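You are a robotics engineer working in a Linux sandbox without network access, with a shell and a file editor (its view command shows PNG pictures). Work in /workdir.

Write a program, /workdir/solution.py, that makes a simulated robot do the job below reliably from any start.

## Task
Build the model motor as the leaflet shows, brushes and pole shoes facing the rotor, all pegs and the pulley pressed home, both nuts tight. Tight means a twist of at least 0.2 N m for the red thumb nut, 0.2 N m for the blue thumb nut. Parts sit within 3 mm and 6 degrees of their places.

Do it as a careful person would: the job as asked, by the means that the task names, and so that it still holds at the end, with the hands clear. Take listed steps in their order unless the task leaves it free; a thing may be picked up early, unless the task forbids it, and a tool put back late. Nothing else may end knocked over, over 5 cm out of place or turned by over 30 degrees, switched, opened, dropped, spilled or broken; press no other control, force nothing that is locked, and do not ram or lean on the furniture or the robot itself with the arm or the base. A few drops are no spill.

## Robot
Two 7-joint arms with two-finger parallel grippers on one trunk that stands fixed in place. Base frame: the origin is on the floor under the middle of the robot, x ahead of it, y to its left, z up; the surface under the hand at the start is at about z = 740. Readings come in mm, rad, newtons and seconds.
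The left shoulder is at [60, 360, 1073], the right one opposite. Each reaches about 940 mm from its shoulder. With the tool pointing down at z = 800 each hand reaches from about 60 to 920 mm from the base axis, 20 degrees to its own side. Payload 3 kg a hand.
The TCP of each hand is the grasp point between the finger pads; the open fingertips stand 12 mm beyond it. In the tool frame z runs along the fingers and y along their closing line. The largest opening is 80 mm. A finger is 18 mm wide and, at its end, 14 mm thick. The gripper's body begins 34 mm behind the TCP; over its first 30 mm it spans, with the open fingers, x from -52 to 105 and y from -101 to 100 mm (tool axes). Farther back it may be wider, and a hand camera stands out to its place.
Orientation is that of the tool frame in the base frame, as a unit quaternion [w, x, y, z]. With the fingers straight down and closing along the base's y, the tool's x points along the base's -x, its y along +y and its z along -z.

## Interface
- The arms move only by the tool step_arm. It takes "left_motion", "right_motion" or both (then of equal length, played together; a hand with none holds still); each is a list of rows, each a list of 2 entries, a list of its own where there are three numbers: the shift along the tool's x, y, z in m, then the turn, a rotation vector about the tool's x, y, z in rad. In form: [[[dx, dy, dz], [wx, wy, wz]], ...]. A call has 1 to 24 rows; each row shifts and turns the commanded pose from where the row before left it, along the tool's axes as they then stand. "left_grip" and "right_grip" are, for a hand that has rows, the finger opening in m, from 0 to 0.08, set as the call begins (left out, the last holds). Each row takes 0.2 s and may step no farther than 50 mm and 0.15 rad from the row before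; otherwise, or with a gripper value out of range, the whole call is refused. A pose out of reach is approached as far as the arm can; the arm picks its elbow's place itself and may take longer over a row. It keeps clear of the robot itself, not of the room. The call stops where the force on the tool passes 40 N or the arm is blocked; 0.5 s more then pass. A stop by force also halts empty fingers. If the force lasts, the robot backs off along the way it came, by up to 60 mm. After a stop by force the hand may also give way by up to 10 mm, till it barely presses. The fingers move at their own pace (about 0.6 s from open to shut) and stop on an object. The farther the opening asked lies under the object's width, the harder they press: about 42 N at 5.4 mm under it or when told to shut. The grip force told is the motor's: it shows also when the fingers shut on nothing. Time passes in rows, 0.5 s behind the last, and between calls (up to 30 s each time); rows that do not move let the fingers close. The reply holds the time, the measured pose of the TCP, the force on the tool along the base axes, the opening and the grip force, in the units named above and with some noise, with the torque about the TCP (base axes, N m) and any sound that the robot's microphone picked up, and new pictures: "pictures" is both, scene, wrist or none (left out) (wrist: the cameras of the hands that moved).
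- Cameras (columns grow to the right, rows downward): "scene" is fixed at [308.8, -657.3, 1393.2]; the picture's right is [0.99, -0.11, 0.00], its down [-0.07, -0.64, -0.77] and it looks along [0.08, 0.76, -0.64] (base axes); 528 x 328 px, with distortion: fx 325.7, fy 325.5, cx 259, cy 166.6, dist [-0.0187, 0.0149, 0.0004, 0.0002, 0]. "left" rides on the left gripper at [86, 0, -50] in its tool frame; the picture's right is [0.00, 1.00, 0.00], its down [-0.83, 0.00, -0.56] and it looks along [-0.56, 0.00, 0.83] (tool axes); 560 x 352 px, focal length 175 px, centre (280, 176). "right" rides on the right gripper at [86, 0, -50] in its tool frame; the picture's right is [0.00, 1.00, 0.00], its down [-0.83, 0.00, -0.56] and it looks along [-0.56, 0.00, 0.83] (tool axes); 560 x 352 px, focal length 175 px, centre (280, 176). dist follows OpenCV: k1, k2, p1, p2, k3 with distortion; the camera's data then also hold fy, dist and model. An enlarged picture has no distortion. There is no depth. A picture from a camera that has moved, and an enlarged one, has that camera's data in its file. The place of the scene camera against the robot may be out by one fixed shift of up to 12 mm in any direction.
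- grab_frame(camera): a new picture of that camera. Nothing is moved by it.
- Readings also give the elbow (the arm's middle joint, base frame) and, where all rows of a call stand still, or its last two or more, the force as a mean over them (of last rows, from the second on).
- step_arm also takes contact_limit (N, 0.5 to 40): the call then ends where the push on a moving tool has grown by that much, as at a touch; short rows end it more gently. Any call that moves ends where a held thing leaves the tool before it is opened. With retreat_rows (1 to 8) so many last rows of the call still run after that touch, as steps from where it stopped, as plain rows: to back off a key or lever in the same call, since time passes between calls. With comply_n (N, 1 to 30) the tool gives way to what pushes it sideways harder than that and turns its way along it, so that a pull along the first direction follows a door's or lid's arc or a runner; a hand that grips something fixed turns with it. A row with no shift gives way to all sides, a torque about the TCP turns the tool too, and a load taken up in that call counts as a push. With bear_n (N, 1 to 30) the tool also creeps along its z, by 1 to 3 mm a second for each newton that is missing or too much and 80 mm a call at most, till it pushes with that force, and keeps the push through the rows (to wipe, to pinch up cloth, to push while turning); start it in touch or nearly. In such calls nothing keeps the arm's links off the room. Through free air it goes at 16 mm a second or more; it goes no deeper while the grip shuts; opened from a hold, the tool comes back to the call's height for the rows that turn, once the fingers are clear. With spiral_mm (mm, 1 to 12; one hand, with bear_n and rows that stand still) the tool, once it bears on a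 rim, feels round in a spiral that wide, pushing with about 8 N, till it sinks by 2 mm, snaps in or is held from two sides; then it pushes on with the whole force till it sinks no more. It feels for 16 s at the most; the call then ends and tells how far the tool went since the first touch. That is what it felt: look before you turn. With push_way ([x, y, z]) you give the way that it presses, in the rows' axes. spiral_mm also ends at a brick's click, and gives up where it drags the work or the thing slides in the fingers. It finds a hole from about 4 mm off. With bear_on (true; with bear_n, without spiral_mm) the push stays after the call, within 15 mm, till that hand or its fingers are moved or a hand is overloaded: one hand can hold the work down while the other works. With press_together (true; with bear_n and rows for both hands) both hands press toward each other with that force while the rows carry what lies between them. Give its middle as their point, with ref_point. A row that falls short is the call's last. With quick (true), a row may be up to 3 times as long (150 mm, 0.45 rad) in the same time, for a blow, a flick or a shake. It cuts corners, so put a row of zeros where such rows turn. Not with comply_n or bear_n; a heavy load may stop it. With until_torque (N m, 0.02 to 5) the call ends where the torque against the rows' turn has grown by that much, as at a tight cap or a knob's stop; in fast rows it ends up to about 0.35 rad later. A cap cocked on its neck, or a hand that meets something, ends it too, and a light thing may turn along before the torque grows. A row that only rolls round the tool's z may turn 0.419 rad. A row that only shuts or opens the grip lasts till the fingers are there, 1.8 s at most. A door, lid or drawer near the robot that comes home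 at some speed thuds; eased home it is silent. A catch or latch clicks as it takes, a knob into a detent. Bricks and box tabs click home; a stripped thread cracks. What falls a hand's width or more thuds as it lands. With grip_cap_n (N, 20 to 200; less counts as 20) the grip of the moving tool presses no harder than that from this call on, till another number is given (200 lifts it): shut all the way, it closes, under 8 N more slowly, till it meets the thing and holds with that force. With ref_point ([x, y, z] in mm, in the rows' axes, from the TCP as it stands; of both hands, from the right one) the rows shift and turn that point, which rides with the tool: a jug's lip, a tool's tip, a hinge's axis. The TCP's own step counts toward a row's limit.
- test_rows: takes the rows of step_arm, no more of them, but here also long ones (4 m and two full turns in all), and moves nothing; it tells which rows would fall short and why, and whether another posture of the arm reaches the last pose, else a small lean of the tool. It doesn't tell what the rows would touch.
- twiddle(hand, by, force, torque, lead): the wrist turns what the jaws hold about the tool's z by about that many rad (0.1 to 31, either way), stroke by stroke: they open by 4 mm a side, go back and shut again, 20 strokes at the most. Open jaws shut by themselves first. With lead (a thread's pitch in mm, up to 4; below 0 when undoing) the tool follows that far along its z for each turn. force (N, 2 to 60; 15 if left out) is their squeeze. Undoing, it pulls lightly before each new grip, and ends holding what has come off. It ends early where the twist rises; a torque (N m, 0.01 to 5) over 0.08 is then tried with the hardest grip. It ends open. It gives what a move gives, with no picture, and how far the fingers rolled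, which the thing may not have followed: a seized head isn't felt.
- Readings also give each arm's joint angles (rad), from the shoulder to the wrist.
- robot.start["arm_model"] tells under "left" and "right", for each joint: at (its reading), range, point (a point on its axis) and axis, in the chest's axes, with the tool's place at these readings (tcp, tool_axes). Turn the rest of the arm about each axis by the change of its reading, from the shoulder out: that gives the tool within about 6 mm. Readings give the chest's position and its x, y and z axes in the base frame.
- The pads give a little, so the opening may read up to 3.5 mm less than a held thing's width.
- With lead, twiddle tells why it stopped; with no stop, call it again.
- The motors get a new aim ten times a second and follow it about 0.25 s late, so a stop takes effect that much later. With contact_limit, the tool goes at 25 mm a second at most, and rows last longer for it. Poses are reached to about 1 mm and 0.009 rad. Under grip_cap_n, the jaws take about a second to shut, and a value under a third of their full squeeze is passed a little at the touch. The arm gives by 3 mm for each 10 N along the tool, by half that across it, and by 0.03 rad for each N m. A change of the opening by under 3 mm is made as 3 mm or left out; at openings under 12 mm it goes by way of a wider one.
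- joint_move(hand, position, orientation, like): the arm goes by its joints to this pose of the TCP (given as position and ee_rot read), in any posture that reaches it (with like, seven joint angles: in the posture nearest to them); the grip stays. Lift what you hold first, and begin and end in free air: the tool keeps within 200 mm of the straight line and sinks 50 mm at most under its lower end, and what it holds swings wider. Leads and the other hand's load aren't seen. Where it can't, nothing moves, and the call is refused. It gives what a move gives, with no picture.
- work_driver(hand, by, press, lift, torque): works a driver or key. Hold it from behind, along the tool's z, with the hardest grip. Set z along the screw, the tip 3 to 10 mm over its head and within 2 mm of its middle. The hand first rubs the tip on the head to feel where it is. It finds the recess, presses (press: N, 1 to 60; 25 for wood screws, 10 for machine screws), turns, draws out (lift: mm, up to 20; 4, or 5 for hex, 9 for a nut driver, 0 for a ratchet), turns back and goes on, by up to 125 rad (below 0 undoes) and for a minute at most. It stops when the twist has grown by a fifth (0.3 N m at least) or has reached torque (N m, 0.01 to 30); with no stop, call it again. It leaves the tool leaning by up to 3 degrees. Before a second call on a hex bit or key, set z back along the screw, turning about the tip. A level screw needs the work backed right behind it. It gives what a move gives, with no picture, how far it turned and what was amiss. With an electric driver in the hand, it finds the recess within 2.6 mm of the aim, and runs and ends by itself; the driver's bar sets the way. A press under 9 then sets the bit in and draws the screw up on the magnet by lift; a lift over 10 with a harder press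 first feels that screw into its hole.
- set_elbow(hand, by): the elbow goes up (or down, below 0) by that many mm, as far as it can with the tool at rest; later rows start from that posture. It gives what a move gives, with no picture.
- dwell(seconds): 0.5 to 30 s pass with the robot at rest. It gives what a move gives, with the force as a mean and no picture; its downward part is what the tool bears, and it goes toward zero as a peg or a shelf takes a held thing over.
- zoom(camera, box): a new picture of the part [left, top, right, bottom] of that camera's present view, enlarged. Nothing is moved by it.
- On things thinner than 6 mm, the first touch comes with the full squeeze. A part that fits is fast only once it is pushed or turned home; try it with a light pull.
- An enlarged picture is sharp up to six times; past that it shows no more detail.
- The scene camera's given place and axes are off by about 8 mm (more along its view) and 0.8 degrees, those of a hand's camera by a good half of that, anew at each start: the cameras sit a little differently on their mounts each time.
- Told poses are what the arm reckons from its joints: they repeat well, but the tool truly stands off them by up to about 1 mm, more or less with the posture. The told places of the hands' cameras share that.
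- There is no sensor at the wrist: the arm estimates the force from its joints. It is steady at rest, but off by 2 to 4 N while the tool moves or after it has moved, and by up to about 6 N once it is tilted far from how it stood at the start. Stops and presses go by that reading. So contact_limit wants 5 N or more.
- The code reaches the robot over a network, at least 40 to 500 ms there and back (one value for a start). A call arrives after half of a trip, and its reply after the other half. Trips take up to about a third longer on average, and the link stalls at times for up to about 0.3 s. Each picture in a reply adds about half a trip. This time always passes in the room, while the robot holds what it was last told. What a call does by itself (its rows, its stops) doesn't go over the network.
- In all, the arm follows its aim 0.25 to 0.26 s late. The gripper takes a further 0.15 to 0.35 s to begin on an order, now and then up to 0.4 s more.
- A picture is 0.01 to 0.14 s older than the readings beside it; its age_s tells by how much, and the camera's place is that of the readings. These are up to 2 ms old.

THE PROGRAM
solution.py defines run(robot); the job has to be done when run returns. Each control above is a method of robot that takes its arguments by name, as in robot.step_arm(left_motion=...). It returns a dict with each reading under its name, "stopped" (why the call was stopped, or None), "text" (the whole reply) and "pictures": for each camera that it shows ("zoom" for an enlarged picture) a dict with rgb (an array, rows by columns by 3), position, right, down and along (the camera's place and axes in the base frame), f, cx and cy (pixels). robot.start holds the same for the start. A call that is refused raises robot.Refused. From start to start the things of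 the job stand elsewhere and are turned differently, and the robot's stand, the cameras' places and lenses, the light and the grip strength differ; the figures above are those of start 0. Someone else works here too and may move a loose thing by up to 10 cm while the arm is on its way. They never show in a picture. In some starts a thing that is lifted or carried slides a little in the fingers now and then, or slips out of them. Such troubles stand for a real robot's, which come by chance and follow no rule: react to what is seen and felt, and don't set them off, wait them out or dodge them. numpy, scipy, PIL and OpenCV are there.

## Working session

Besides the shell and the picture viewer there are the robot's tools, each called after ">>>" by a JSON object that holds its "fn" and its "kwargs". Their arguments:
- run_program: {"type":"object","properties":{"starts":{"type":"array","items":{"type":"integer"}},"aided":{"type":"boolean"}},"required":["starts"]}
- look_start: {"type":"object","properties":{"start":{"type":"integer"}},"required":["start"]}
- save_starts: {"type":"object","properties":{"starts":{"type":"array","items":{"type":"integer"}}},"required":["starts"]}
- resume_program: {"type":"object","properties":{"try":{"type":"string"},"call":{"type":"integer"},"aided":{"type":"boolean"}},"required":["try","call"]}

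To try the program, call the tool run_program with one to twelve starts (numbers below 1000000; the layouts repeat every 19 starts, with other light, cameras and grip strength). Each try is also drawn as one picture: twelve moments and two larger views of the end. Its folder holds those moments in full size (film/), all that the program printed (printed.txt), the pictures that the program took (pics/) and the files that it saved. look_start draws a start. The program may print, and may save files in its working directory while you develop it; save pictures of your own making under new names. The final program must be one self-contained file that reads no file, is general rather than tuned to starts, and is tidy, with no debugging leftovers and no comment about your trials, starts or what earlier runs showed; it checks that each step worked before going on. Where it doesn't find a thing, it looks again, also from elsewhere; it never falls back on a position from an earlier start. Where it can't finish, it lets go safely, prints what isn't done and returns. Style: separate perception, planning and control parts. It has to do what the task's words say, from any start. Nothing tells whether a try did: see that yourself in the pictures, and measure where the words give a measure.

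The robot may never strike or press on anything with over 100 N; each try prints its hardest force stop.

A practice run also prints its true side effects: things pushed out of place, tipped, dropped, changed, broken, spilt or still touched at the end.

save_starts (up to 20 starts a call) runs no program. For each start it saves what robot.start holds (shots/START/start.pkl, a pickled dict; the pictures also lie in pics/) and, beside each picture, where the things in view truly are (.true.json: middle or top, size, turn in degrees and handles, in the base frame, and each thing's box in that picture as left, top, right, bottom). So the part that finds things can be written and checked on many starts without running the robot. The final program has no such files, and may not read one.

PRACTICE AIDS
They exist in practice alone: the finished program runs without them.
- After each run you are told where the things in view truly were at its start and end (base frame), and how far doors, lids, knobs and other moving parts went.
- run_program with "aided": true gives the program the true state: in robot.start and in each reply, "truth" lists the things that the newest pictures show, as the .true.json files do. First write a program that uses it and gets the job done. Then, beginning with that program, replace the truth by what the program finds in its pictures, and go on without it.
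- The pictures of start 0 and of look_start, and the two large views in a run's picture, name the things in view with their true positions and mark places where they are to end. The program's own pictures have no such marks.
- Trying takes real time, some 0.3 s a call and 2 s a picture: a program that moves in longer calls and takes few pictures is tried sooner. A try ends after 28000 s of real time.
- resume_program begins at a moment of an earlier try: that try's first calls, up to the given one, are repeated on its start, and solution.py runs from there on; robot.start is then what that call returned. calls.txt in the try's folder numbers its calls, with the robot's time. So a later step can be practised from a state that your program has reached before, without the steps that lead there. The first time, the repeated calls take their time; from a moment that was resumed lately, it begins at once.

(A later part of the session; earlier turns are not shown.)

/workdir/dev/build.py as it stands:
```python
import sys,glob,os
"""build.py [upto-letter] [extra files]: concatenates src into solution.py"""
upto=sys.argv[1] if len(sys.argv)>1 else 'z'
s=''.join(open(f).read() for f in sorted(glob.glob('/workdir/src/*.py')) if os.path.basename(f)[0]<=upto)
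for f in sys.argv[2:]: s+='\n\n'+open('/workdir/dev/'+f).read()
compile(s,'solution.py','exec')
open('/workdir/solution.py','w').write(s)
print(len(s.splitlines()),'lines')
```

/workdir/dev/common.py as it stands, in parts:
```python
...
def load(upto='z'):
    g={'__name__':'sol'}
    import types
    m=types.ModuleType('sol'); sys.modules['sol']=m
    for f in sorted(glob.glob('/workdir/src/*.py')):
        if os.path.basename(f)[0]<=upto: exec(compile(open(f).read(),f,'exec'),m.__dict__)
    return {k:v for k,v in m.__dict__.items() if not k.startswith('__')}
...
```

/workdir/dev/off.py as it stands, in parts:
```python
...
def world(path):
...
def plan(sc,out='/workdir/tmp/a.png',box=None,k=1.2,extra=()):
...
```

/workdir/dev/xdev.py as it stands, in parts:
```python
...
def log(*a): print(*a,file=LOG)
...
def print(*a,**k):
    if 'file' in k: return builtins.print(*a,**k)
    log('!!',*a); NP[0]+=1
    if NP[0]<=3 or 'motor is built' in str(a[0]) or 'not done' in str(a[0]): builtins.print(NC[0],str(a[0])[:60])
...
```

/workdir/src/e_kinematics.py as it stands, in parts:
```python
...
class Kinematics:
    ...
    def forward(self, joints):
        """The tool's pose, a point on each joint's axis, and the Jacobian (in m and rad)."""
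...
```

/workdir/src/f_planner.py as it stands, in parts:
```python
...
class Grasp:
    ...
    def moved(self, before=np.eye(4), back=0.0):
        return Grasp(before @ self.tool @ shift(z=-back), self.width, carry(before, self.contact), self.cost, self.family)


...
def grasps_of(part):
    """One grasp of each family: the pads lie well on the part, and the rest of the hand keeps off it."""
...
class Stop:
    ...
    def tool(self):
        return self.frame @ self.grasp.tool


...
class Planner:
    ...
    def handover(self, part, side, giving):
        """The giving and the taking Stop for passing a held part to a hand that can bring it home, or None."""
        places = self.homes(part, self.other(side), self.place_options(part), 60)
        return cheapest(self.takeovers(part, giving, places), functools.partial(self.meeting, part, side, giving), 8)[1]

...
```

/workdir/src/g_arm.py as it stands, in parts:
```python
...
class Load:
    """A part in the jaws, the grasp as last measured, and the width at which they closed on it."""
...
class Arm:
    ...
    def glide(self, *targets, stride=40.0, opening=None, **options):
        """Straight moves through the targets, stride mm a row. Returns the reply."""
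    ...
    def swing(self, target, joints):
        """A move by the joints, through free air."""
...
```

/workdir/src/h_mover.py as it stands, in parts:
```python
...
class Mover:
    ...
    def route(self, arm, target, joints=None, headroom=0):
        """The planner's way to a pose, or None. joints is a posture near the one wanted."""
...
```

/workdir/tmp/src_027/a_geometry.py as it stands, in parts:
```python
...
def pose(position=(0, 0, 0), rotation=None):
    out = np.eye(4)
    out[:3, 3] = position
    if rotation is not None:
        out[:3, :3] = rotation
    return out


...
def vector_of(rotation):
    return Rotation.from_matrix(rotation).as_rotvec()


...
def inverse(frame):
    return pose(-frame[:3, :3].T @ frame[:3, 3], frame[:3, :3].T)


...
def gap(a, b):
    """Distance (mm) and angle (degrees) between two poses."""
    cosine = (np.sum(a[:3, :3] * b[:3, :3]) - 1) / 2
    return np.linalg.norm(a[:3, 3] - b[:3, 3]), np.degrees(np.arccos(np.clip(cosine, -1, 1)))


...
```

```bash
cd /workdir; cat dev/lg; for s in 32 40; do echo "=== $s"; tail -32 runs/032_start$s/log.txt | cut -c1-220; done
```

```text
#!/bin/bash
# lg run from-pattern [to-pattern]: compact log
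awk -v a="$2" -v b="$3" '$0~a{f=1} b!=""&&$0~b{f=0} f' /workdir/runs/$1/log.txt | cut -c1-${W:-200}
=== 32
!! the right arm has no free way
  placing blue nut 0s r w25.5 tcp[-0.  0. 16.] tilt0 str0.0 at[483. -60. 872.]
782 joint_move REFUSED it found no way there; nothing moved
  way (0, 250) [-0.75  0.32  1.39  2.63  2.52 -0.53 -0.71] [ 0.62  0.13 -0.    2.32  0.01  0.7  -2.52]
783 joint_move REFUSED it found no way there; nothing moved
  way None [-0.75  0.32  1.39  2.63  2.52 -0.53 -0.71] [ 0.62  0.13 -0.    2.32  0.01  0.7  -2.52]
!! the right arm has no free way
  placing blue nut 0s r w25.5 tcp[-0.  0. 16.] tilt0 str0.0 at[482. -60. 872.]
784 joint_move REFUSED it found no way there; nothing moved
  way None [-0.75  0.32  1.39  2.63  2.52 -0.53 -0.71] [ 0.62  0.12  0.    2.33 -0.    0.68  0.11]
!! the right arm has no free way
  placing blue nut 0s r w25.5 tcp[-0.  0. 16.] tilt0 str0.0 at[482. -61. 872.]
785 joint_move REFUSED it found no way there; nothing moved
  way None [-0.75  0.32  1.39  2.63  2.52 -0.53 -0.71] [ 0.62  0.12 -0.    2.33  0.    0.68 -0.42]
!! the right arm has no free way
  placing blue nut 0s r w25.5 tcp[-0.  0. 16.] tilt0 str0.0 at[482. -60. 872.]
786 joint_move REFUSED it found no way there; nothing moved
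  way None [-0.75  0.32  1.39  2.63  2.52 -0.53 -0.71] [ 0.62  0.12  0.    2.33 -0.01  0.69  1.16]
!! the right arm has no free way
  laying blue nut 0s r w25.5 tcp[-0.  0. 16.] tilt0 str0.8 at[ 355. -260.  756.]
787 joint_move REFUSED it found no way there; nothing moved
788 joint_move REFUSED it found no way there; nothing moved
  way None [-0.75  0.32  1.39  2.63  2.52 -0.53 -0.71] [ 0.69 -0.06 -0.4   2.99 -0.08  0.21 -2.5 ]
 789 1310.0 step r contact_limi=7.0 [ 302.2 -237.4  771.1] F [ 1.1 -0.7  1. ] w 24.8 
 790 1312.5 step r contact_limi=7.0 [ 302.4 -236.8  756. ] F [ 0.1 -0.6  1.3] w 24.8 row 8: TOUCH
 791 1313.8 step r right_grip=0.034 [ 302.5 -236.8  756. ] F [ 0.2 -0.5  1.3] w 34.0 
 792 1315.4 step r  [ 302.  -237.3  801.8] F [ 1.   0.3 -0.5] w 34.0 
 793 1316.5 step r  [ 302.8 -237.9  831.2] F [ 0.4  0.6 -1.1] w 34.0 
 794 1318.9 join r  [ 560.4 -378.5  900.9] F [ 0.1  0.5 -0.7] w 34.0 
 795 1322.1 join r  [ 450.9 -639.9 1009.5] F [-0.2 -0.5 -1. ] w 34.0 
!! not done: blue nut
== end 795 127.61778222
=== 40
283 joint_move REFUSED it found no way there; nothing moved
284 joint_move REFUSED it found no way there; nothing moved
285 joint_move REFUSED it found no way there; nothing moved
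!! the left arm has no free way
  placing black cap 0s None
  handover black cap 1s ['l w47.5 tcp[ 9. -0.  2.] tilt63 str0.2 at[449. 129. 908.]', 'r w13.5 tcp[-0. -0. 18.] tilt63 str0.3 at[449. 111. 908.]']
286 joint_move REFUSED it found no way there; nothing moved
287 joint_move REFUSED it found no way there; nothing moved
288 joint_move REFUSED it found no way there; nothing moved
!! the left arm has no free way
  placing black cap 0s None
  handover black cap 0s ['l w47.5 tcp[ 9. -0.  2.] tilt60 str0.7 at[445. 128. 908.]', 'r w13.5 tcp[-0. -0. 18.] tilt60 str0.0 at[455. 113. 909.]']
289 joint_move REFUSED it found no way there; nothing moved
290 joint_move REFUSED it found no way there; nothing moved
291 joint_move REFUSED it found no way there; nothing moved
!! the left arm has no free way
  placing black cap 0s None
  handover black cap 0s ['l w47.5 tcp[ 9. -0.  2.] tilt60 str4.0 at[450. 129. 908.]', 'r w13.5 tcp[-0. -0. 18.] tilt60 str0.0 at[450. 111. 909.]']
292 joint_move REFUSED it found no way there; nothing moved
293 joint_move REFUSED it found no way there; nothing moved
294 joint_move REFUSED it found no way there; nothing moved
!! the left arm has no free way
  laying black cap 0s l w47.5 tcp[ 9. -0.  2.] tilt30 str0.0 at[475. 167. 780.]
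 295 473.0 join l  [475.7 167.6 850.5] F [0.5 0.5 3.3] w 47.0 
 296 476.2 step l contact_limi=7.0 [475.4 167.7 794.8] F [-0.4 -0.4  2.5] w 47.0 
 297 478.6 step l contact_limi=7.0 [475.7 167.5 776.7] F [0.  0.6 3. ] w 47.0 
 298 479.9 step l left_grip=0.056 [475.6 167.5 776.7] F [0.  0.6 3.2] w 56.0 
 299 481.7 step l  [497.4 167.9 815.5] F [-1.   0.1  2.2] w 56.0 
  look 301 True sup 0.86/142 [ 0.4  0.4 -0.7][ 0.   0.2 -0.6]
 302 487.5 join l  [ 449.9  640.4 1010.4] F [ 0.3 -1.5  2.3] w 56.0 
!! not done: black cap, white cap, pulley, yellow brush holder, green brush holder, red pole shoe, blue pole shoe, first coil, second coil, bridge, red nut, blue nut
== end 302 80.758153912
```

```bash
cd /workdir; cat src/e_kinematics.py; grep -c REFUSED runs/032_*/log.txt; grep -h REFUSED runs/032_*/log.txt | cut -d' ' -f2- | cut -c1-200| sort | uniq -c
```

```text
# ======================================================================================
# Planning: the arms' reach, and the room that the hands need
# ======================================================================================

class Kinematics:
    """Forward and inverse kinematics of one arm in the base frame."""

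    def __init__(self, model, chest):
        self.zero = np.array(model["at"])
        self.low, self.high = np.array(model["range"]).T
        self.points = carry(chest, model["point"])
        self.axes = unit(model["axis"]) @ chest[:3, :3].T
        self.tool = chest @ frame_from(model["tcp"], *model["tool_axes"][1:])
        self.cross = np.array([np.cross(np.eye(3), axis) for axis in self.axes])
        self.cross_twice = self.cross @ self.cross

    def forward(self, joints):
        """The tool's pose, a point on each joint's axis, and the Jacobian (in m and rad)."""
        angles = (joints - self.zero)[:, None, None]
        turns = np.eye(3) + np.sin(angles) * self.cross + (1 - np.cos(angles)) * self.cross_twice
        rotation, offset = np.eye(3), np.zeros(3)
        points, axes = np.empty((7, 3)), np.empty((7, 3))
        for k in range(7):
            points[k], axes[k] = rotation @ self.points[k] + offset, rotation @ self.axes[k]
            rotation = rotation @ turns[k]
            offset = points[k] - rotation @ self.points[k]
        tool = pose(offset, rotation) @ self.tool
        return tool, points, np.vstack([np.cross(axes, tool[:3, 3] - points).T / 1000, axes.T])

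    def may_reach(self, tool):
        """A quick test: whether the wrist would be neither too near to the shoulder nor too far from it."""
        return 210 < np.linalg.norm(carry(tool, (0, 0, -207)) - self.points[0]) < 815

    def limb(self, joints):
        """Points along the forearm, from the elbow to the wrist."""
        elbow, wrist = self.forward(joints)[1][[3, 5]]
        return np.linspace(elbow, wrist, 6)

    def strain(self, joints):
        """Grows as joints near their ends, the elbow swings out or the arm stretches."""
        room = np.minimum(joints - self.low, self.high - joints)
        near_end = np.maximum(np.array([0.7, 0.6, 0.7, 0.35, 0.7, 0.5, 0.6]) - room, 0)
        return 12 * np.sum(near_end ** 2) + 0.5 * joints[2] ** 2 + 4 * max(1.0 - joints[3], 0) ** 2

    def solve(self, target, seed, relax=False, rounds=40):
        """Joints that reach the target from a seed, or None; relax also lets the elbow find its ease."""
        joints = np.array(seed, float)
        for count in range(rounds):
            tool, _, jacobian = self.forward(joints)
            swing = cv2.Rodrigues(target[:3, :3] @ tool[:3, :3].T)[0][:, 0]
            error = np.r_[(target[:3, 3] - tool[:3, 3]) / 1000, swing]
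            step = jacobian.T @ np.linalg.solve(jacobian @ jacobian.T + 1e-4 * np.eye(6), error)
            slide = 0.0
            if relax and count < rounds - 6:
                free = np.linalg.svd(jacobian)[2][-1]
                before, here, after = (self.strain(joints + step + k * free) for k in (-0.1, 0, 0.1))
                slide = np.clip(0.05 * (before - after) / max(before - 2 * here + after, 0.01), -0.25, 0.25)
                step = step + slide * free
            if np.abs(error).max() < 3e-4 and abs(slide) < 0.02:
                return joints
            joints = np.clip(joints + step / max(np.abs(step).max() / 0.5, 1), self.low + 0.03, self.high - 0.03)
        return None

    def legs(self, start, end):
        """The postures that cut a move by the joints into legs on which the tool keeps near a straight line."""
        path = np.array([self.forward(joints)[0][:3, 3] for joints in np.linspace(start, end, 9)])
        line = np.linspace(path[0], path[-1], 9)
        if np.linalg.norm(path - line, axis=1).max() < 120 and path[:, 2].min() > line[:, 2].min() - 25:
            return [end]
        return self.legs(start, (start + end) / 2) + self.legs((start + end) / 2, end)

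    def posture(self, target):
        """The most comfortable elbow-up posture for a pose, or None."""
        found = []
        for roll, wrist in ((0.0, -0.8), (0.9, -0.8), (-0.9, -0.8)):
            reach = target[:3, 3] - 100 * target[:3, 2] - self.points[0]
            seed = np.array([np.arctan2(reach[1], reach[0]) * np.sign(self.axes[0, 2]), 0.1, 0, 2.1, roll, 0.9, wrist])
            tool = self.forward(seed)[0]
            swing = rotation_of(np.cross(target[:3, 2], tool[:3, 2])) @ target[:3, :3]
            about = np.arctan2(swing[:, 0] @ tool[:3, 1], swing[:, 0] @ tool[:3, 0])
            seed[6] += about * np.sign(self.axes[6] @ self.tool[:3, 2])
            joints = self.solve(target, np.clip(seed, self.low + 0.1, self.high - 0.1), relax=True)
            if joints is not None:
                found.append(joints)
                if self.strain(joints) < 0.5:
                    break
        return min(found, key=self.strain, default=None)
runs/032_start32/log.txt:10
runs/032_start33/log.txt:0
runs/032_start34/log.txt:9
runs/032_start35/log.txt:1
runs/032_start36/log.txt:2
runs/032_start37/log.txt:0
runs/032_start38/log.txt:1
runs/032_start39/log.txt:0
runs/032_start40/log.txt:15
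runs/032_start41/log.txt:1
     39 joint_move REFUSED it found no way there; nothing moved
```

```bash
cd /workdir; for s in 32; do echo "=== $s"; W=190 dev/lg 032_start$s "== 14" | head -32; done; echo; grep -n -B14 -m1 REFUSED runs/032_start40/log.txt | cut -c1-190; grep -n "^28[0-9] " runs/032_start40/calls.txt | cut -c1-400 | head -4; tail -3 runs/032_start40/calls.txt | cut -c1-300
```

```text
=== 32
== 14 blue nut call 763
  picking blue nut 1s r w25.5 tcp[ 0. -0. 16.] tilt0 str2.4 at[ 302. -238.  756.]
 764 1279.5 join l  [566.  311.1 930.2] F [ 0.6 -1.9  1.7] w 34.3 
 765 1282.3 join l  [ 450.6  639.5 1010.6] F [-0.8 -0.7  0.5] w 34.3 
 766 1284.8 join r  [ 567.8 -384.8  913.5] F [ 0.7 -1.7  1.1] w 43.9 
 767 1287.5 join r  [ 303.  -237.7  840.9] F [0.6 0.4 0.5] w 43.9 
 768 1289.5 step r right_grip=0.034 [ 301.7 -237.8  840.9] F [1.  0.6 1. ] w 34.0 
  look 770 True sup 0.73/92 [ 0.3 -0.3 -0.1][0.1 0.1 0.1]
 771 1292.2 step r  [ 302.5 -238.3  795.6] F [0.4 1.4 0.7] w 34.0 
  look 773 True sup 0.68/89 [ 0.1 -0.  -0.2][0.2 0.1 0. ]
 774 1296.2 step r contact_limi=7.0 [ 302.7 -237.9  756. ] F [0.  0.1 2.2] w 34.0 
 775 1297.5 step r right_grip=0.0 [ 302.7 -237.9  756.1] F [0.  0.  2.3] w 24.8 
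 776 1299.0 step r contact_limi=16 [ 302.9 -237.8  767.7] F [ 0.5 -0.4 -0.7] w 24.8 
 777 1300.4 step r  [ 302.7 -238.2  800.6] F [ 0.4 -1.2 -0.7] w 24.8 
  load 779 slid=False sup 0.78/63 [-0.2 -0.   0. ][0.  0.6 0. ]
  placing blue nut 0s r w25.5 tcp[-0.  0. 16.] tilt0 str0.0 at[482. -60. 872.]
 780 1303.2 step r  [ 302.1 -238.3  866.3] F [ 1.1  1.2 -0.9] w 24.8 
781 joint_move REFUSED it found no way there; nothing moved
  way None [-0.75  0.32  1.39  2.63  2.52 -0.53 -0.71] [ 0.62  0.12  0.    2.33 -0.01  0.68  0.63]
!! the right arm has no free way
  placing blue nut 0s r w25.5 tcp[-0.  0. 16.] tilt0 str0.0 at[483. -60. 872.]
782 joint_move REFUSED it found no way there; nothing moved
  way (0, 250) [-0.75  0.32  1.39  2.63  2.52 -0.53 -0.71] [ 0.62  0.13 -0.    2.32  0.01  0.7  -2.52]
783 joint_move REFUSED it found no way there; nothing moved
  way None [-0.75  0.32  1.39  2.63  2.52 -0.53 -0.71] [ 0.62  0.13 -0.    2.32  0.01  0.7  -2.52]
!! the right arm has no free way
  placing blue nut 0s r w25.5 tcp[-0.  0. 16.] tilt0 str0.0 at[482. -60. 872.]
784 joint_move REFUSED it found no way there; nothing moved
  way None [-0.75  0.32  1.39  2.63  2.52 -0.53 -0.71] [ 0.62  0.12  0.    2.33 -0.    0.68  0.11]
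!! the right arm has no free way
  placing blue nut 0s r w25.5 tcp[-0.  0. 16.] tilt0 str0.0 at[482. -61. 872.]
785 joint_move REFUSED it found no way there; nothing moved

224- 263 437.8 join r  [ 449.3 -640.5 1009.9] F [0.2 1.  0. ] w 48.0 
225- 264 442.1 join l  [461.  264.2 845. ] F [ 0.4 -0.6  1.4] w 56.0 
226- 265 443.0 step l left_grip=0.056 [461.  264.2 845. ] F [ 0.3 -0.6  1.4] w 56.0 
227-  look 267 True sup 0.80/144 [-0.1  0.2 -0.2][-1.2  4.   0.6]
228- 268 446.1 step l  [472.  274.1 802.2] F [-0.9 -1.   0.9] w 56.0 
229-  look 270 True sup 0.83/140 [ 0.1 -0.   0.5][-0.5  1.2  0.4]
230- 271 450.3 step l contact_limi=7.0 [474.6 280.8 762.4] F [-0.2 -0.7  1.8] w 56.0 
231- 272 452.2 step l left_grip=0.0 [474.7 281.2 762.5] F [-0.6  0.2  2.7] w 47.0 
232- 273 453.8 step l contact_limi=16 [474.9 281.3 774.3] F [-1.5 -0.1  0.3] w 47.0 
233- 274 455.4 step l  [474.9 281.5 806.9] F [-0.6 -0.6 -1.1] w 47.0 
234-  load 276 slid=False sup 0.83/108 [ 0.1 -0.  -0.1][-0.1 -0.1  0. ]
235-  placing black cap 0s None
236-  handover black cap 0s ['l w47.5 tcp[ 9. -0.  2.] tilt60 str0.0 at[450. 129. 908.]', 'r w13.5 tcp[-0. -0. 18.] tilt60 str0.0 at[450. 111. 909.]']
237- 277 458.7 step l  [475.  281.4 837.8] F [-0.3 -1.  -0.5] w 47.0 
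238:278 joint_move REFUSED it found no way there; nothing moved
280:280 473.0 s joint_move
281:281 476.2 s step_arm
282:282 478.6 s step_arm
283:283 479.9 s step_arm
285 483.0 s dwell
286 483.3 s zoom
287 487.5 s joint_move
```

```bash
cd /workdir; grep -n -B12 -A12 -m1 "stopped on its way" runs/032_start33/log.txt | cut -c1-250; echo ...; tail -22 runs/032_start33/log.txt | cut -c1-200
```

```text
376-  look 425 True sup 0.90/170 [-0.6 -0.3 -0.1][-0.1  0.  -0.3]
377- 426 690.5 step r  [ 371.7 -274.9  795.2] F [ 0.9 -0.8 -0.1] w 34.0 
378-  look 428 True sup 0.86/158 [-0.1  0.2  0. ][-0.1 -0.1 -0. ]
379- 429 694.8 step r contact_limi=7.0 [ 380.2 -274.   757.6] F [ 0.6 -0.9 -0.6] w 34.0 
380- 430 696.2 step r right_grip=0.0 [ 380.3 -273.8  757.5] F [ 0.4 -0.7 -0.6] w 25.0 
381- 431 697.8 step r contact_limi=16 [ 380.8 -273.4  769.5] F [ 0.1 -0.4 -1.4] w 25.0 
382- 432 699.3 step r  [ 380.4 -274.   802.6] F [ 0.8 -0.1 -1.3] w 25.0 
383-  load 434 slid=False sup 0.79/100 [-0.1  0.3 -0.2][-0.  -0.2  0. ]
384-  placing green brush holder 0s None
385-  handover green brush holder 1s ['r w25.5 tcp[-11.  -0.  17.] tilt52 str0.0 at[502.  58. 905.]', 'l w13.5 tcp[ 0. -2. 47.] tilt52 str0.8 at[497.  88. 914.]']
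386- 435 705.0 step r  [ 380.2 -273.4  912.9] F [-0.6  0.1 -0.9] w 25.0 
387- 436 707.5 join r  [ 371.9 -258.6  757.7] F [ 0.4 -0.9 -2.4] w 25.7 stopped: the force on the tool passed its limit at 40 N
388:!! the right arm was stopped on its way
389-  placing green brush holder 0s None
390-  handover green brush holder 0s ['r w25.5 tcp[-11.  -0.  17.] tilt52 str0.0 at[502.  58. 905.]', 'l w13.5 tcp[ 0. -2. 47.] tilt52 str0.8 at[497.  88. 914.]']
391-  way None [ 1.7   0.78 -1.12  2.73  1.73  0.85 -1.56] [ 0.64  0.35  0.02  2.17  1.62  0.67 -2.58]
392-!! the right arm has no free way
393-  placing green brush holder 0s None
394-  handover green brush holder 0s ['r w25.5 tcp[-11.  -0.  17.] tilt56 str0.0 at[502.  58. 949.]', 'l w13.5 tcp[ 0. -2. 47.] tilt56 str1.0 at[501.  88. 960.]']
395-  way None [ 1.7   0.78 -1.12  2.73  1.73  0.85 -1.56] [ 0.55  0.33  0.01  2.09  1.3   0.99 -2.  ]
396-!! the right arm has no free way
397-  placing green brush holder 0s None
398-  handover green brush holder 0s ['r w25.5 tcp[-11.  -0.  17.] tilt56 str0.4 at[502.  58. 906.]', 'l w13.5 tcp[ 0. -2. 47.] tilt56 str0.0 at[493.  88. 912.]']
399- 438 711.7 step r  [ 371.2 -259.1  867.7] F [ 0.1 -0.4 -1.6] w 25.5 
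400- 439 715.2 join r  [502.7  58.3 971.2] F [ 1.8  0.4 -3.7] w 25.5 
...
 643 1053.9 step r  [ 468.4 -105.5  874.3] F [-0.4  0.7 -1.7] w 44.7 
  seat 645 proud=-0.46 sup 0.56 base [ 0.1 -0.1  0.2][0. 0. 0.] felt [-0.8  0.7  0. ]
== 12 bridge call 645
  picking bridge 2s None
  dragging bridge 27s None
!! no hand can take the bridge
  picking bridge 2s None
  dragging bridge 26s None
!! no hand can take the bridge
  picking bridge 2s None
  dragging bridge 27s None
!! no hand can take the bridge
  picking bridge 2s None
  dragging bridge 26s None
!! no hand can take the bridge
  picking bridge 2s None
  dragging bridge 24s None
!! no hand can take the bridge
 646 1086.8 step r  [ 468.5 -105.5  904.7] F [ 0.1 -0.4 -1.6] w 44.7 
 647 1091.2 join r  [ 450.2 -639.5 1009.9] F [ 0.7 -0.1 -1.1] w 44.7 
!! not done: bridge, red nut, blue nut
== end 647 294.606089976
```

```bash
cd /workdir; grep -v '^ [0-9]' runs/032_start34/log.txt | grep -v "^  \(look\|load\|motor\|find\|mount\)" | cut -c1-200
```

```text
== surveyed call 92
  laying green brush holder 0s r w25.5 tcp[-11.   0.  19.] tilt0 str0.0 at[480.  42. 778.]
== 0 black post call 113
  picking black post 9s l w48 tcp[10.  0.  8.] tilt0 str0.0 at[570.  15. 758.]
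  placing black post 0s None
  handover black post 1s ['l w48 tcp[10.  0.  8.] tilt45 str0.0 at[450.  34. 837.]', 'r w48 tcp[ 0.  0. 35.] tilt45 str0.0 at[450.   8. 849.]']
  placing black post 0s r w48 tcp[ 1. -0. 35.] tilt0 str0.0 at[450. -75. 797.]
  seat 162 proud=0.05 sup 0.80 base [ 0.1  0.3 -0.1][-0.  -0.   0.1] felt [-0.4  0.  -0.6]
== 1 white post call 162
  picking white post 2s r w48 tcp[10.  0.  8.] tilt0 str0.0 at[ 564. -448.  758.]
  placing white post 0s None
  handover white post 1s ['r w48 tcp[11.  0.  8.] tilt45 str0.0 at[450.   5. 869.]', 'l w48 tcp[ 0.  0. 35.] tilt45 str0.0 at[450.  32. 880.]']
178 joint_move REFUSED it found no way there; nothing moved
180 joint_move REFUSED it found no way there; nothing moved
182 joint_move REFUSED it found no way there; nothing moved
!! the right arm has no free way
  placing white post 0s None
  handover white post 1s ['r w48 tcp[11.  0.  8.] tilt50 str0.0 at[450.   5. 869.]', 'l w48 tcp[ 0.  0. 35.] tilt50 str0.0 at[454.  32. 879.]']
183 joint_move REFUSED it found no way there; nothing moved
185 joint_move REFUSED it found no way there; nothing moved
  placing white post 0s l w48 tcp[-0. -0. 35.] tilt0 str0.0 at[ 450. -208.  797.]
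  seat 221 proud=0.38 sup 0.83 base [ 0.2 -0.1 -0.3][-0.  -0.1  0. ] felt [ 0.6  0.5 -0.4]
== 2 rotor call 221
  picking rotor 1s r w40 tcp[10.  0.  0.] tilt15 str0.2 at[ 290. -122.  770.]
  placing rotor 0s r w40 tcp[10.  0. -1.] tilt1 str0.0 at[ 451. -160.  797.]
  seat 251 proud=0.29 sup 0.58 base [-0.   0.1  0.3][0. 0. 0.] felt [0.4 0.2 0.7]
== 3 black cap call 251
  picking black cap 2s r w14.5 tcp[ 7. -0.  8.] tilt0 str0.0 at[340. 130. 754.]
  placing black cap 0s None
  handover black cap 1s ['r w14.5 tcp[ 7. -0.  7.] tilt60 str0.0 at[450.  15. 908.]', 'l w47.5 tcp[-2.  0. 11.] tilt60 str0.0 at[450.  24. 907.]']
  placing black cap 0s None
  handover black cap 1s ['r w14.5 tcp[10.  1.  7.] tilt60 str0.0 at[450.  14. 909.]', 'l w47.5 tcp[-2.  0. 11.] tilt60 str0.0 at[449.  25. 906.]']
  placing black cap 0s l w47.5 tcp[-2. -0. 10.] tilt29 str0.0 at[450. -73. 813.]
  seat 304 proud=0.3 sup 0.88 base [ 0.7  0.1 -0.3][-0.  0.  0.] felt [0.3 0.1 0. ]
== 4 white cap call 304
  picking white cap 1s None
  laying white cap 0s r w47.5 tcp[ 7. -0.  8.] tilt4 str0.0 at[ 471. -347.  773.]
  picking white cap 1s l w14.5 tcp[10.  3.  8.] tilt15 str0.0 at[ 469. -345.  778.]
  placing white cap 0s None
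  handover white cap 1s ['l w14.5 tcp[11.  2.  8.] tilt63 str0.0 at[453.  28. 909.]', 'r w47.5 tcp[-2.  0. 11.] tilt63 str0.0 at[451.  15. 906.]']
  placing white cap 0s r w47.5 tcp[-1. -0. 10.] tilt30 str0.0 at[ 451. -210.  813.]
  seat 377 proud=0.23 sup 0.86 base [-0.4 -0.1  0.2][0. 0. 0.] felt [-0.3 -0.   0. ]
== 5 pulley call 377
  picking pulley 2s r w34 tcp[-0. -3. 10.] tilt15 str0.3 at[ 327. -485.  772.]
  placing pulley 0s None
  handover pulley 2s None
  laying pulley 0s r w34 tcp[-0.  3. 10.] tilt15 str0.0 at[ 477. -354.  787.]
!! the pulley has to be taken afresh
  picking pulley 2s r w34 tcp[0. 0. 0.] tilt0 str0.0 at[ 473. -356.  777.]
  placing pulley 0s r w34 tcp[-0.  0.  0.] tilt1 str0.0 at[ 450. -231.  798.]
  seat 438 proud=-0.45 sup 0.73 base [-2.3  0.2 -0. ][-0.  -0.   0.1] felt [-3.5  0.   0.3]
== 6 yellow brush holder call 438
  picking yellow brush holder 2s r w25.5 tcp[7. 0. 8.] tilt0 str0.0 at[268.  83. 754.]
  placing yellow brush holder 0s None
  handover yellow brush holder 0s ['r w25.5 tcp[8. 0. 8.] tilt50 str0.0 at[444.   6. 866.]', 'l w13.5 tcp[ 0. -2. 47.] tilt50 str0.0 at[460.  38. 882.]']
  placing yellow brush holder 0s l w13.5 tcp[ 0. -1. 47.] tilt15 str0.0 at[ 416. -110.  809.]
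  seat 489 proud=-0.61 sup 0.81 base [-0.  0.  0.][ 0.  0. -0.] felt [ 0.  -2.9  2.9]
== 7 green brush holder call 489
  picking green brush holder 2s l w25.5 tcp[-10.   0.   8.] tilt1 str0.0 at[473.  34. 778.]
  placing green brush holder 0s None
  handover green brush holder 1s ['l w25.5 tcp[-10.  -0.   8.] tilt45 str0.0 at[446.  40. 900.]', 'r w13.5 tcp[ 0. -2. 47.] tilt45 str0.0 at[455.   6. 919.]']
503 joint_move REFUSED it found no way there; nothing moved
505 joint_move REFUSED it found no way there; nothing moved
507 joint_move REFUSED it found no way there; nothing moved
!! the left arm has no free way
  placing green brush holder 0s None
  handover green brush holder 0s ['l w25.5 tcp[-10.  -0.   8.] tilt50 str0.0 at[445.  40. 902.]', 'r w13.5 tcp[ 0. -2. 47.] tilt50 str0.0 at[460.   6. 916.]']
  placing green brush holder 0s r w13.5 tcp[ 0. -2. 47.] tilt16 str0.0 at[ 485. -109.  809.]
  seat 541 proud=-0.28 sup 0.79 base [ 0.2 -0.1 -0.3][ 0.  0. -0.] felt [-0.2 -0.2  0.5]
== 8 red pole shoe call 541
  picking red pole shoe 1s None
  picking red pole shoe 0s None
  laying red pole shoe 0s l w15.8 tcp[ 0.  3. 72.] tilt0 str0.0 at[528.  67. 774.]
  picking red pole shoe 3s l w36 tcp[ 0.  7. 34.] tilt0 str0.0 at[490.  66. 778.]
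  placing red pole shoe 0s None
  handover red pole shoe 0s ['l w36 tcp[-0.  7. 34.] tilt45 str0.0 at[450.  40. 861.]', 'r w15.8 tcp[ 0.  0. 76.] tilt45 str0.0 at[450.   6. 885.]']
578 joint_move REFUSED it found no way there; nothing moved
  placing red pole shoe 0s r w15.8 tcp[ 0.  2. 74.] tilt1 str0.0 at[ 419. -158.  836.]
  seat 613 proud=0.55 sup 0.60 base [ 0.1 -0.1  0. ][-0.1  0.   0. ] felt [-0.6  0.7  0.8]
== 9 blue pole shoe call 613
  picking blue pole shoe 2s r w36 tcp[ 0.  0. 34.] tilt8 str0.0 at[ 597. -292.  756.]
  placing blue pole shoe 0s None
  handover blue pole shoe 0s ['r w36 tcp[ 0.  0. 34.] tilt45 str0.0 at[450.   8. 893.]', 'l w15.8 tcp[ 0.  0. 76.] tilt45 str0.0 at[450.  37. 922.]']
  placing blue pole shoe 0s l w15.8 tcp[-0. -0. 75.] tilt0 str0.0 at[ 483. -157.  837.]
  seat 663 proud=0.72 sup 0.74 base [-0.2  0.  -0.4][0.  0.1 0.1] felt [-0.5  0.4  0.4]
== 10 first coil call 663
  picking first coil 3s r w37 tcp[-0. -0. 20.] tilt0 str2.9 at[ 276. -253.  761.]
  placing first coil 0s r w37 tcp[-0.  0. 21.] tilt0 str0.0 at[ 484. -158.  839.]
  way None [-0.31  0.3   1.02  2.78  2.21 -0.32  0.81] [ 0.45  0.03 -0.    2.49  0.    0.61  0.96]
!! the right arm has no free way
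  placing first coil 0s r w37 tcp[-0.  0. 21.] tilt0 str0.0 at[ 484. -158.  839.]
  way None [-0.31  0.3   1.02  2.78  2.21 -0.32  0.81] [ 0.45  0.03 -0.    2.49  0.    0.62  0.44]
!! the right arm has no free way
  placing first coil 0s r w37 tcp[-0.  0. 21.] tilt0 str0.0 at[ 483. -158.  839.]
  way None [-0.31  0.3   1.02  2.78  2.21 -0.32  0.81] [ 0.49  0.03 -0.04  2.5   0.01  0.61  1.49]
!! the right arm has no free way
  placing first coil 0s r w37 tcp[-0.  0. 21.] tilt0 str0.0 at[ 484. -157.  839.]
  way None [-0.31  0.3   1.02  2.78  2.21 -0.32  0.81] [ 0.45  0.03 -0.    2.49  0.    0.61 -0.08]
!! the right arm has no free way
  placing first coil 0s r w37 tcp[-0.  0. 21.] tilt0 str0.0 at[ 484. -157.  839.]
  way None [-0.31  0.3   1.02  2.78  2.21 -0.32  0.81] [ 0.45  0.03 -0.    2.49  0.    0.61 -0.6 ]
!! the right arm has no free way
  laying first coil 1s r w37 tcp[-0.  0. 21.] tilt0 str2.4 at[ 310. -290.  761.]
!! not done: first coil, second coil, bridge, red nut, blue nut
== end 691 106.399084689
```

```bash
cd /workdir/dev; cat > /tmp/t.py <<'E'
from off import *
sc,pl=world('032_start33/ck12'); plan(sc,box=(250,750,-250,420),k=0.9)
k=pl.kinematics['left']; print(k.low,k.high); print(k.points,k.axes,k.zero)
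E
PYTHONPATH=. python3 /tmp/t.py; ls ../runs/032_start33/film | head -20; grep -n -i "bridge" ../runs/032_start33/log.txt | head
```

```text
00_0s.png
01_38s.png
02_79s.png
03_106s.png
04_189s.png
05_262s.png
06_363s.png
07_508s.png
08_699s.png
09_820s.png
10_960s.png
11_1091s.png
58:  find bridge 0.87 (array([447., 210., 744.]), array([0.04, 0.  , 1.  ]))
71:  dragging bridge 20s None
72:  dragging bridge 36s None
588:== 12 bridge call 645
589:  picking bridge 2s None
590:  dragging bridge 27s None
591:!! no hand can take the bridge
592:  picking bridge 2s None
593:  dragging bridge 26s None
594:!! no hand can take the bridgeTraceback (most recent call last):
  File "/tmp/t.py", line 1, in <module>
    from off import *
  File "/workdir/dev/off.py", line 1, in <module>
    from common import *
  File "/workdir/dev/common.py", line 2, in <module>
    import numpy as np, cv2
ModuleNotFoundError: No module named 'cv2'
```

View /workdir/tmp/a.png

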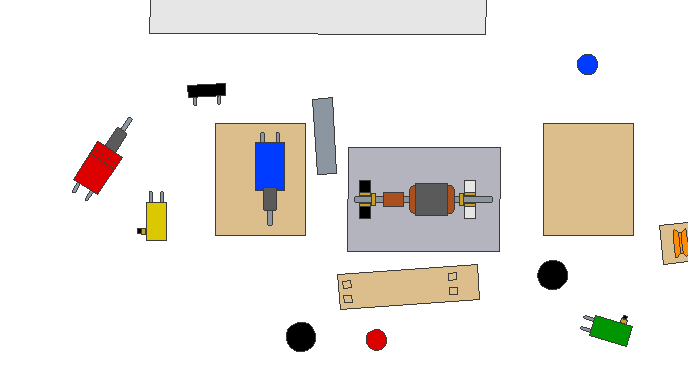

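```bash
cd /workdir/dev; cp /tmp/t.py t.py; python3 t.py
```

```text
[-2.86 -1.73 -2.86  0.1  -2.86 -0.58 -3.65] [2.86 1.73 2.86 3.04 2.86 3.12 2.08]
[[  59.86  359.92 1073.  ]
 [  59.86  359.92 1073.  ]
 [  22.55  364.01 1386.8 ]
 [ 102.56  346.34 1396.5 ]
 [ 447.99  272.68 1224.7 ]
 [ 447.99  272.68 1224.7 ]
 [ 534.2   254.71 1117.8 ]] [[ 0.    0.   -1.  ]
 [ 0.11  0.99  0.  ]
 [ 0.12 -0.01 -0.99]
 [ 0.21  0.98  0.01]
 [-0.77  0.16  0.62]
 [ 0.21  0.98  0.  ]
 [-0.   -0.    1.  ]] [ 0.11 -0.12  0.11  2.35  0.01  0.91  0.21]
```

View /workdir/tmp/a.png

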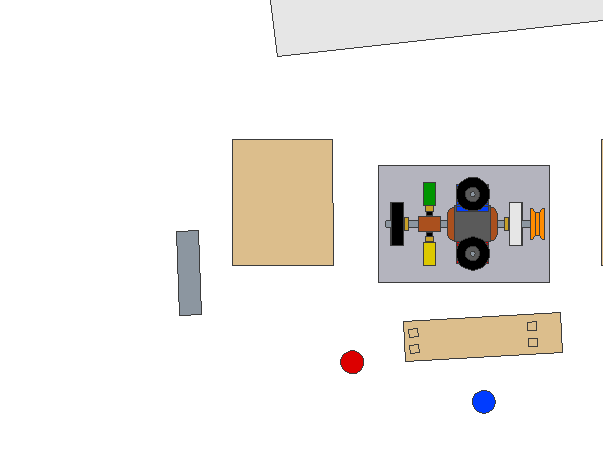

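```bash
cd /workdir; sed -n 130,300p src/d_search.py
```

```text
    """Rotations for all headings of the rests, without look-alikes, and the middle's height for each."""
    twins = np.array(thing.twins)[:, :3, :3]
    rotations, heights = np.empty((0, 3, 3)), []
    for up, lift in rests:
        height = TABLE + lift - np.min((thing.shape.corners - thing.shape.middle) @ up)
        for degrees in np.arange(*thing.headings, step):
            rotation = (turn("z", degrees) @ upright(up))[:3, :3]
            traces = rotations.reshape(-1, 9) @ (rotation @ twins).reshape(-1, 9).T
            if np.all(traces < 1 + 2 * np.cos(np.radians(0.8 * step))):
                rotations = np.vstack([rotations, rotation[None]])
                heights.append(height)
    return rotations, np.array(heights)


def scan(shape, view, spots, rotations, heights, slack):
    """Tries the shape in every attitude on the sight lines to some neighbouring spots; gives (score, pose) pairs."""
    eye = view.camera[:3, 3]
    middles = eye + (spots - eye) * ((heights[:, None] - eye[2]) / (spots[:, 2] - eye[2]))[..., None]
    templates = Templates(shape, view, rotations, middles.mean(axis=(0, 1)))
    attitude, spot = np.indices(middles.shape[:2]).reshape(2, -1)
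    for stride, keep in ((5, len(spot) // 25 + 100), (1, 30)):
        scores = np.concatenate([templates.scores(attitude[some], middles[attitude[some], spot[some]], slack, stride)
                                 for some in np.array_split(np.arange(len(spot)), len(spot) // 8000 + 1)])
        best = np.argsort(-scores)[:keep]
        attitude, spot, scores = attitude[best], spot[best], scores[best]
    return [(score, pose(middles[a, s], rotations[a]) @ pose(-shape.middle)) for score, a, s in zip(scores, attitude, spot)]


def likely_spots(shape, views, area, others, step, count):
    """Free spots of the area where the shape might lie, each with the view that looks most steeply on it."""
    xs, ys = (np.arange(low, high, step) for low, high in area)
    spots = np.stack([*np.meshgrid(xs, ys), np.full((len(ys), len(xs)), TABLE + 10)], axis=-1).reshape(-1, 3)
    steepness, promise = np.zeros((2, len(views), len(spots)))
    for k, view in enumerate(views):
        pixels = view.project(spots)
        whole = view.contains(pixels, 2 * view.half_pixels(min(shape.radius, 60)))
        steepness[k] = unit(view.camera[:3, 3] - spots)[:, 2] * (0.5 * view.contains(pixels) + whole)
        inside = np.flatnonzero(steepness[k] > 0)
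        if len(inside):
            promise[k, inside] = view.promise(shape)[tuple((pixels[inside, ::-1] / 2).astype(int).T)]
    chosen = steepness.argmax(axis=0)
    promise = promise[chosen, np.arange(len(spots))]
    order = np.argsort(-promise)
    order = order[promise[order] > 0.02 * promise.max()]
    for other, frame in others:
        near = np.linalg.norm(spots[order] - carry(frame, other.middle), axis=1) < other.radius + 10
        near[near] = other.depth(carry(inverse(frame), spots[order[near]] - (0, 0, 3))) < -1
        order = order[~near]
    return spots[order[:count]], chosen[order[:count]]


def same_pose(thing, a, b, distance, degrees):
    return (np.linalg.norm(carry(a, thing.shape.middle) - carry(b, thing.shape.middle)) < distance
            and any(gap(a @ twin, b)[1] < degrees for twin in thing.twins))


def is_platform(shape):
    """Whether parts may lie on it: the holders, the rests and the base."""
    return shape.colours[0] in ("wood", "grey")


def onto_platform(shape, frame, view, others):
    """Slides a pose that was guessed on the table up the line of sight, if a platform is under it."""
    middle = carry(frame, shape.middle)
    ray = view.camera[:3, 3] - middle
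    lifted = pose(HOLDER_HEIGHT * ray / ray[2]) @ frame
    probe = np.r_[carry(lifted, shape.middle)[:2], TABLE + HOLDER_HEIGHT - 3]
    on_top = any(is_platform(other) and other.depth(carry(inverse(place), probe)) < -3 for other, place in others)
    return lifted if on_top else frame


def guesses(thing, views, area, others, any_way_up):
    """The best distinct coarse poses of a thing, then the best of further places; each with the view that gave it."""
    shape = thing.shape
    slack = np.clip(shape.radius / 22, 1.5, 5) + any_way_up
    step = np.clip(np.degrees(3 * slack / shape.radius), 16 if any_way_up else 4, 20)
    rests = [(up, 0) for up in sphere(int(40000 / step ** 2))] if any_way_up else thing.rests
    rotations, heights = attitudes_of(thing, rests, step)
    taken = [body for body in others if not (isinstance(thing, Part) and is_platform(body[0]))]
    spots, chosen = likely_spots(shape, views, area, taken, 1.0 + 1.3 * slack, 1500000 // len(rotations))
    cells = np.column_stack([chosen, spots[:, :2] // 70])
    found = []
    for cell in np.unique(cells, axis=0):
        view, here = views[int(cell[0])], spots[np.all(cells == cell, axis=1)]
        found += [(score, frame, view) for score, frame in scan(shape, view, here, rotations, heights, slack)]
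    found.sort(key=lambda entry: -entry[0])
    kept = []
    for score, frame, view in found:
        apart = (6 * slack, 30) if len(kept) < FIRST_GUESSES else (12 + shape.radius / 3, 100)
        if len(kept) < ALL_GUESSES and score > 0.4 * found[0][0] and not any(
                same_pose(thing, frame, other, *apart) for other, _ in kept):
            kept.append((frame, view))
    return [(onto_platform(shape, frame, view, others), view) for frame, view in kept]


def climb(shape, views, frame, steps, count=200):
    """Improves a coarse pose by trying ever smaller random changes; the rows of steps span them."""
    random = np.random.default_rng(0)
    for size in 0.7 ** np.arange(7):
        changes = size * random.normal(size=(count, len(steps))) @ steps
        middle = carry(frame, shape.middle)
        rotations = Rotation.from_rotvec(changes[:, 3:]).as_matrix() @ frame[:3, :3]
        scores = sum(Templates(shape, view, rotations, middle).scores(np.arange(count), middle + changes[:, :3], 3 * size)
                     for view in views)
        frame = about_middle(shape, frame, changes[np.argsort(-scores)[:count // 25]].mean(axis=0))
    return frame


def colour_support(shape, views, frame, others):
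    """How well the shape's visible surface has its colours (0 to 1)."""
    values, groups = [np.zeros(1)], [np.array([COLOURS.index(shape.colours[0])])]
    for view in views:
        index = shape.skin_seen_from(carry(inverse(frame), view.camera[:3, 3]))[::2]
        points = carry(frame, shape.skin_points[index])
        shown = view.shows(points, others)
        columns, rows = (view.project(points[shown]) / 2 + 0.5).astype(int).T
        groups.append(np.array([COLOURS.index(colour) for colour in shape.skin_colours[index[shown]]], int))
        values.append(view.likeness[groups[-1], rows, columns] / FINE)
    values = np.concatenate(values)
    return strict_mean(values, np.ones(len(values)), np.concatenate(groups))


def overlap(shape, frame, others):
    """How deep the shape reaches into the table or into other things; negative: how far it floats above them."""
    points = carry(frame, shape.cloud[::4])
    deepest = TABLE - points[:, 2].min()
    for other, place in others:
        if np.linalg.norm(carry(place, other.middle) - carry(frame, shape.middle)) < other.radius + shape.radius:
            deepest = max(deepest, -other.depth(carry(inverse(place), points)).min())
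    return deepest


def belief_in(shape, views, frame, others):
    """0 to 1: how surely the panoramas show the shape at this pose."""
    support, length = edge_support(shape, views, frame, others, 1.2)
    sound = np.interp(overlap(shape, frame, others), (-35, -12, 4, 8), (0, 1, 1, 0))
    sound *= min(length / (1.5 * min(shape.radius, 50)), 1)
    return support * min(colour_support(shape, views, frame, others) / 0.5, 1) * sound


def views_onto(point, views):
    return [view for view in views
            if view.contains(view.project(point), 20) and unit(view.camera[:3, 3] - point)[2] > 0.65]


def sharpen(thing, frame, view, views, others):
    """Fits a coarse pose to all views, both as it lies and free to tilt and rise; gives (belief, pose)."""
    shape, middle = thing.shape, carry(frame, thing.shape.middle)
    views = list(dict.fromkeys([view, *views_onto(middle, views)]))
    steps = np.diag([3, 3, 1, 0.2, 0.2, min(6 / shape.radius, 0.15)])
    lying = climb(shape, views, frame, steps[[0, 1, 5]], 100)
    poses = [(0.04, fit_pose(shape, views, lying, (2, 2, 0.1, 0.1, 0.1, 2), (3, 2, 1.2), others))]
    if isinstance(thing, Part):
        ray = unit(view.camera[:3, 3] - middle)
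        free = climb(shape, views, pose(7 * ray) @ frame, np.vstack([steps, [*(9 * ray), 0, 0, 0]]))
        poses.append((0.0, fit_pose(shape, views, free, (2, 2, 3, 5, 5, 3), (3, 2, 1.5, 1.2), others)))
    return max(((bonus + belief_in(shape, views, place, others), place) for bonus, place in poses), key=first)


def find(thing, views, area, others):
    """The likeliest pose of a thing within an area ((x from, to), (y from, to)), as (belief, pose)."""
    best = (0.0, None)
    for any_way_up in (False, True) if isinstance(thing, Part) else (False,):
        for count, (frame, view) in enumerate(guesses(thing, views, area, others, any_way_up)):
            if count < FIRST_GUESSES or best[0] < SURE + 0.1:
                best = max(best, sharpen(thing, frame, view, views, others), key=first)
        if best[0] > SURE:
            break
    return best
```

```bash
cd /workdir; cat > dev/h1.py <<'E'
def _go():
    sc=job.scene; arm=job.mover.arms['left']; part=sc.parts[3]; pl=job.planner
    g=[x for x in grasps_of(part) if x.width==47.5][0]
    ck=pickle.load(open('/workdir/runs/032_start40/ck_end.pkl','rb'))
    part.frame=None; job.lookout.held=lambda:[]
    log('now',arm.joints,arm.tool)
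    # the grasp: tcp [9,0,2]
    best=min((x.moved(t) for x in grasps_of(part) for t in part.twins if x.width==47.5),key=lambda x:np.linalg.norm(x.tool[:3,3]-(9,0,2))+gap(pose(rotation=arm.tool[:3,:3]@x.tool[:3,:3].T),pose(rotation=st['frames'][6][:3,:3]))[1])
    part.frame=arm.tool@inverse(best.tool); arm.load=Load(part,best,47)
    stops=pl.handover(part,'left',best); gv=stops[0]
    log('goal',gv.joints,gv.tool)
    way=job.mover.route(arm,gv.tool,gv.joints); log('way',way)
    legs=arm.kinematics.legs(arm.joints,way[2]); log('legs',legs)
    def rows(a,b):
        d=inverse(a)@b; return [[(d[:3,3]/1000).tolist(),vector_of(d[:3,:3]).tolist()]]
    r=robot_.test_rows(left_motion=rows(arm.tool,way[1])); log('TEST',{k:v for k,v in r.items() if k!='pictures'})
    for share in (1,.9,.75,.5,.25):
        q=arm.joints+(way[2]-arm.joints)*share; q0=arm.joints.copy(); t0=arm.tool.copy()
        try: arm.swing(arm.kinematics.forward(q)[0],q); log('ok',share,q,arm.joints); break
        except Refusal: log('ref',share,q,arm.kinematics.forward(q)[0][:3,3])
    for k in range(3):
        try: arm.swing(way[1],way[2]); log('ok2',arm.joints); break
        except Refusal:
            log('ref2'); q=(arm.joints+way[2])/2
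            try: arm.swing(arm.kinematics.forward(q)[0],q); log('ok half',arm.joints)
            except Refusal: log('ref half',q); break
    r=arm.glide(way[1],stride=20); log('glided',gap(arm.tool,way[1]),arm.joints,r['text'][-300:])
    raise Halt
robot_=job.mover.arms['left'].robot.r
job.run=_go
E
sed -i 's/^    if st:$/    globals()["st"]=st\n    if st:/' dev/xdev.py
echo "dict(resume='032_start40/ck3',call=277,hook='h1.py')" > dev/cfg.txt; python3 dev/build.py z xdev.py; grep -n " 27[5-9] \|^27[5-9] " runs/032_start40/calls.txt
```

```text
2848 lines
275:275 456.6 s dwell
276:276 456.9 s zoom
277:277 458.7 s step_arm
278:278 460.1 s step_arm
279:279 461.8 s step_arm
```

>>> {"fn": "resume_program", "kwargs": {"try": "032_start40", "call": 277}}

```text
start 40: the program ran to its end; ended at 470 s after 8 calls; force stops 0; side effects: mo black cap is still touched; picture: runs/033_start40/film.png
truly, at the start (base frame, mm): motor rotor middle [288.0, -28.0, 770.0], turned -174.0 degrees; field coil middle [332.0, 151.0, 753.0], turned -85.0 degrees; field coil middle [361.0, -193.0, 753.0], turned -153.0 degrees; steel bridge middle [448.0, 294.0, 745.0], turned -14.0 degrees; black bearing post middle [585.0, 39.0, 747.0], turned 130.0 degrees; white bearing post middle [589.0, -199.0, 747.0], turned 8.0 degrees; black bearing cap middle [472.0, 280.0, 754.0], turned 3.0 degrees; white bearing cap middle [294.0, -317.0, 747.0], turned 108.0 degrees; orange pulley middle [514.0, -417.0, 762.0], turned 148.0 degrees; yellow brush holder middle [410.0, 89.0, 747.0], turned 76.0 degrees; green brush holder middle [248.0, -256.0, 747.0], turned 164.0 degrees; red pole shoe middle [314.0, 247.0, 755.0], turned 3.0 degrees; blue pole shoe middle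 [449.0, -335.0, 753.0], turned -91.0 degrees; red thumb nut middle [598.0, 140.0, 747.0], turned -141.0 degrees; blue thumb nut middle [572.0, -128.0, 747.0], turned -104.0 degrees; motor parts holder middle [475.0, 155.0, 750.0], turned -90.0 degrees
truly, at the end (base frame, mm): motor rotor middle [450.0, -49.0, 798.0], turned 180.0 degrees; field coil middle [332.0, 151.0, 753.0], turned -85.0 degrees; field coil middle [361.0, -193.0, 753.0], turned -153.0 degrees; steel bridge middle [448.0, 294.0, 745.0], turned -14.0 degrees; black bearing post middle [450.0, 24.0, 776.0], turned -90.0 degrees; white bearing post middle [450.0, -108.0, 775.0], turned -90.0 degrees; black bearing cap middle [451.0, 125.0, 901.0], turned 90.0 degrees; white bearing cap middle [294.0, -317.0, 747.0], turned 108.0 degrees; orange pulley middle [514.0, -417.0, 762.0], turned 148.0 degrees; yellow brush holder middle [376.0, 89.0, 747.0], turned 76.0 degrees; green brush holder middle [248.0, -256.0, 747.0], turned 164.0 degrees; red pole shoe middle [314.0, 247.0, 755.0], turned 3.0 degrees; blue pole shoe middle [473.0, -269.0, 773.0], turned -1.0 degrees; red thumb nut middle [598.0, 140.0, 747.0], turned -141.0 degrees; blue thumb nut middle [572.0, -128.0, 747.0], turned -104.0 degrees; motor parts holder middle [475.0, 155.0, 750.0], turned -90.0 degrees
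```

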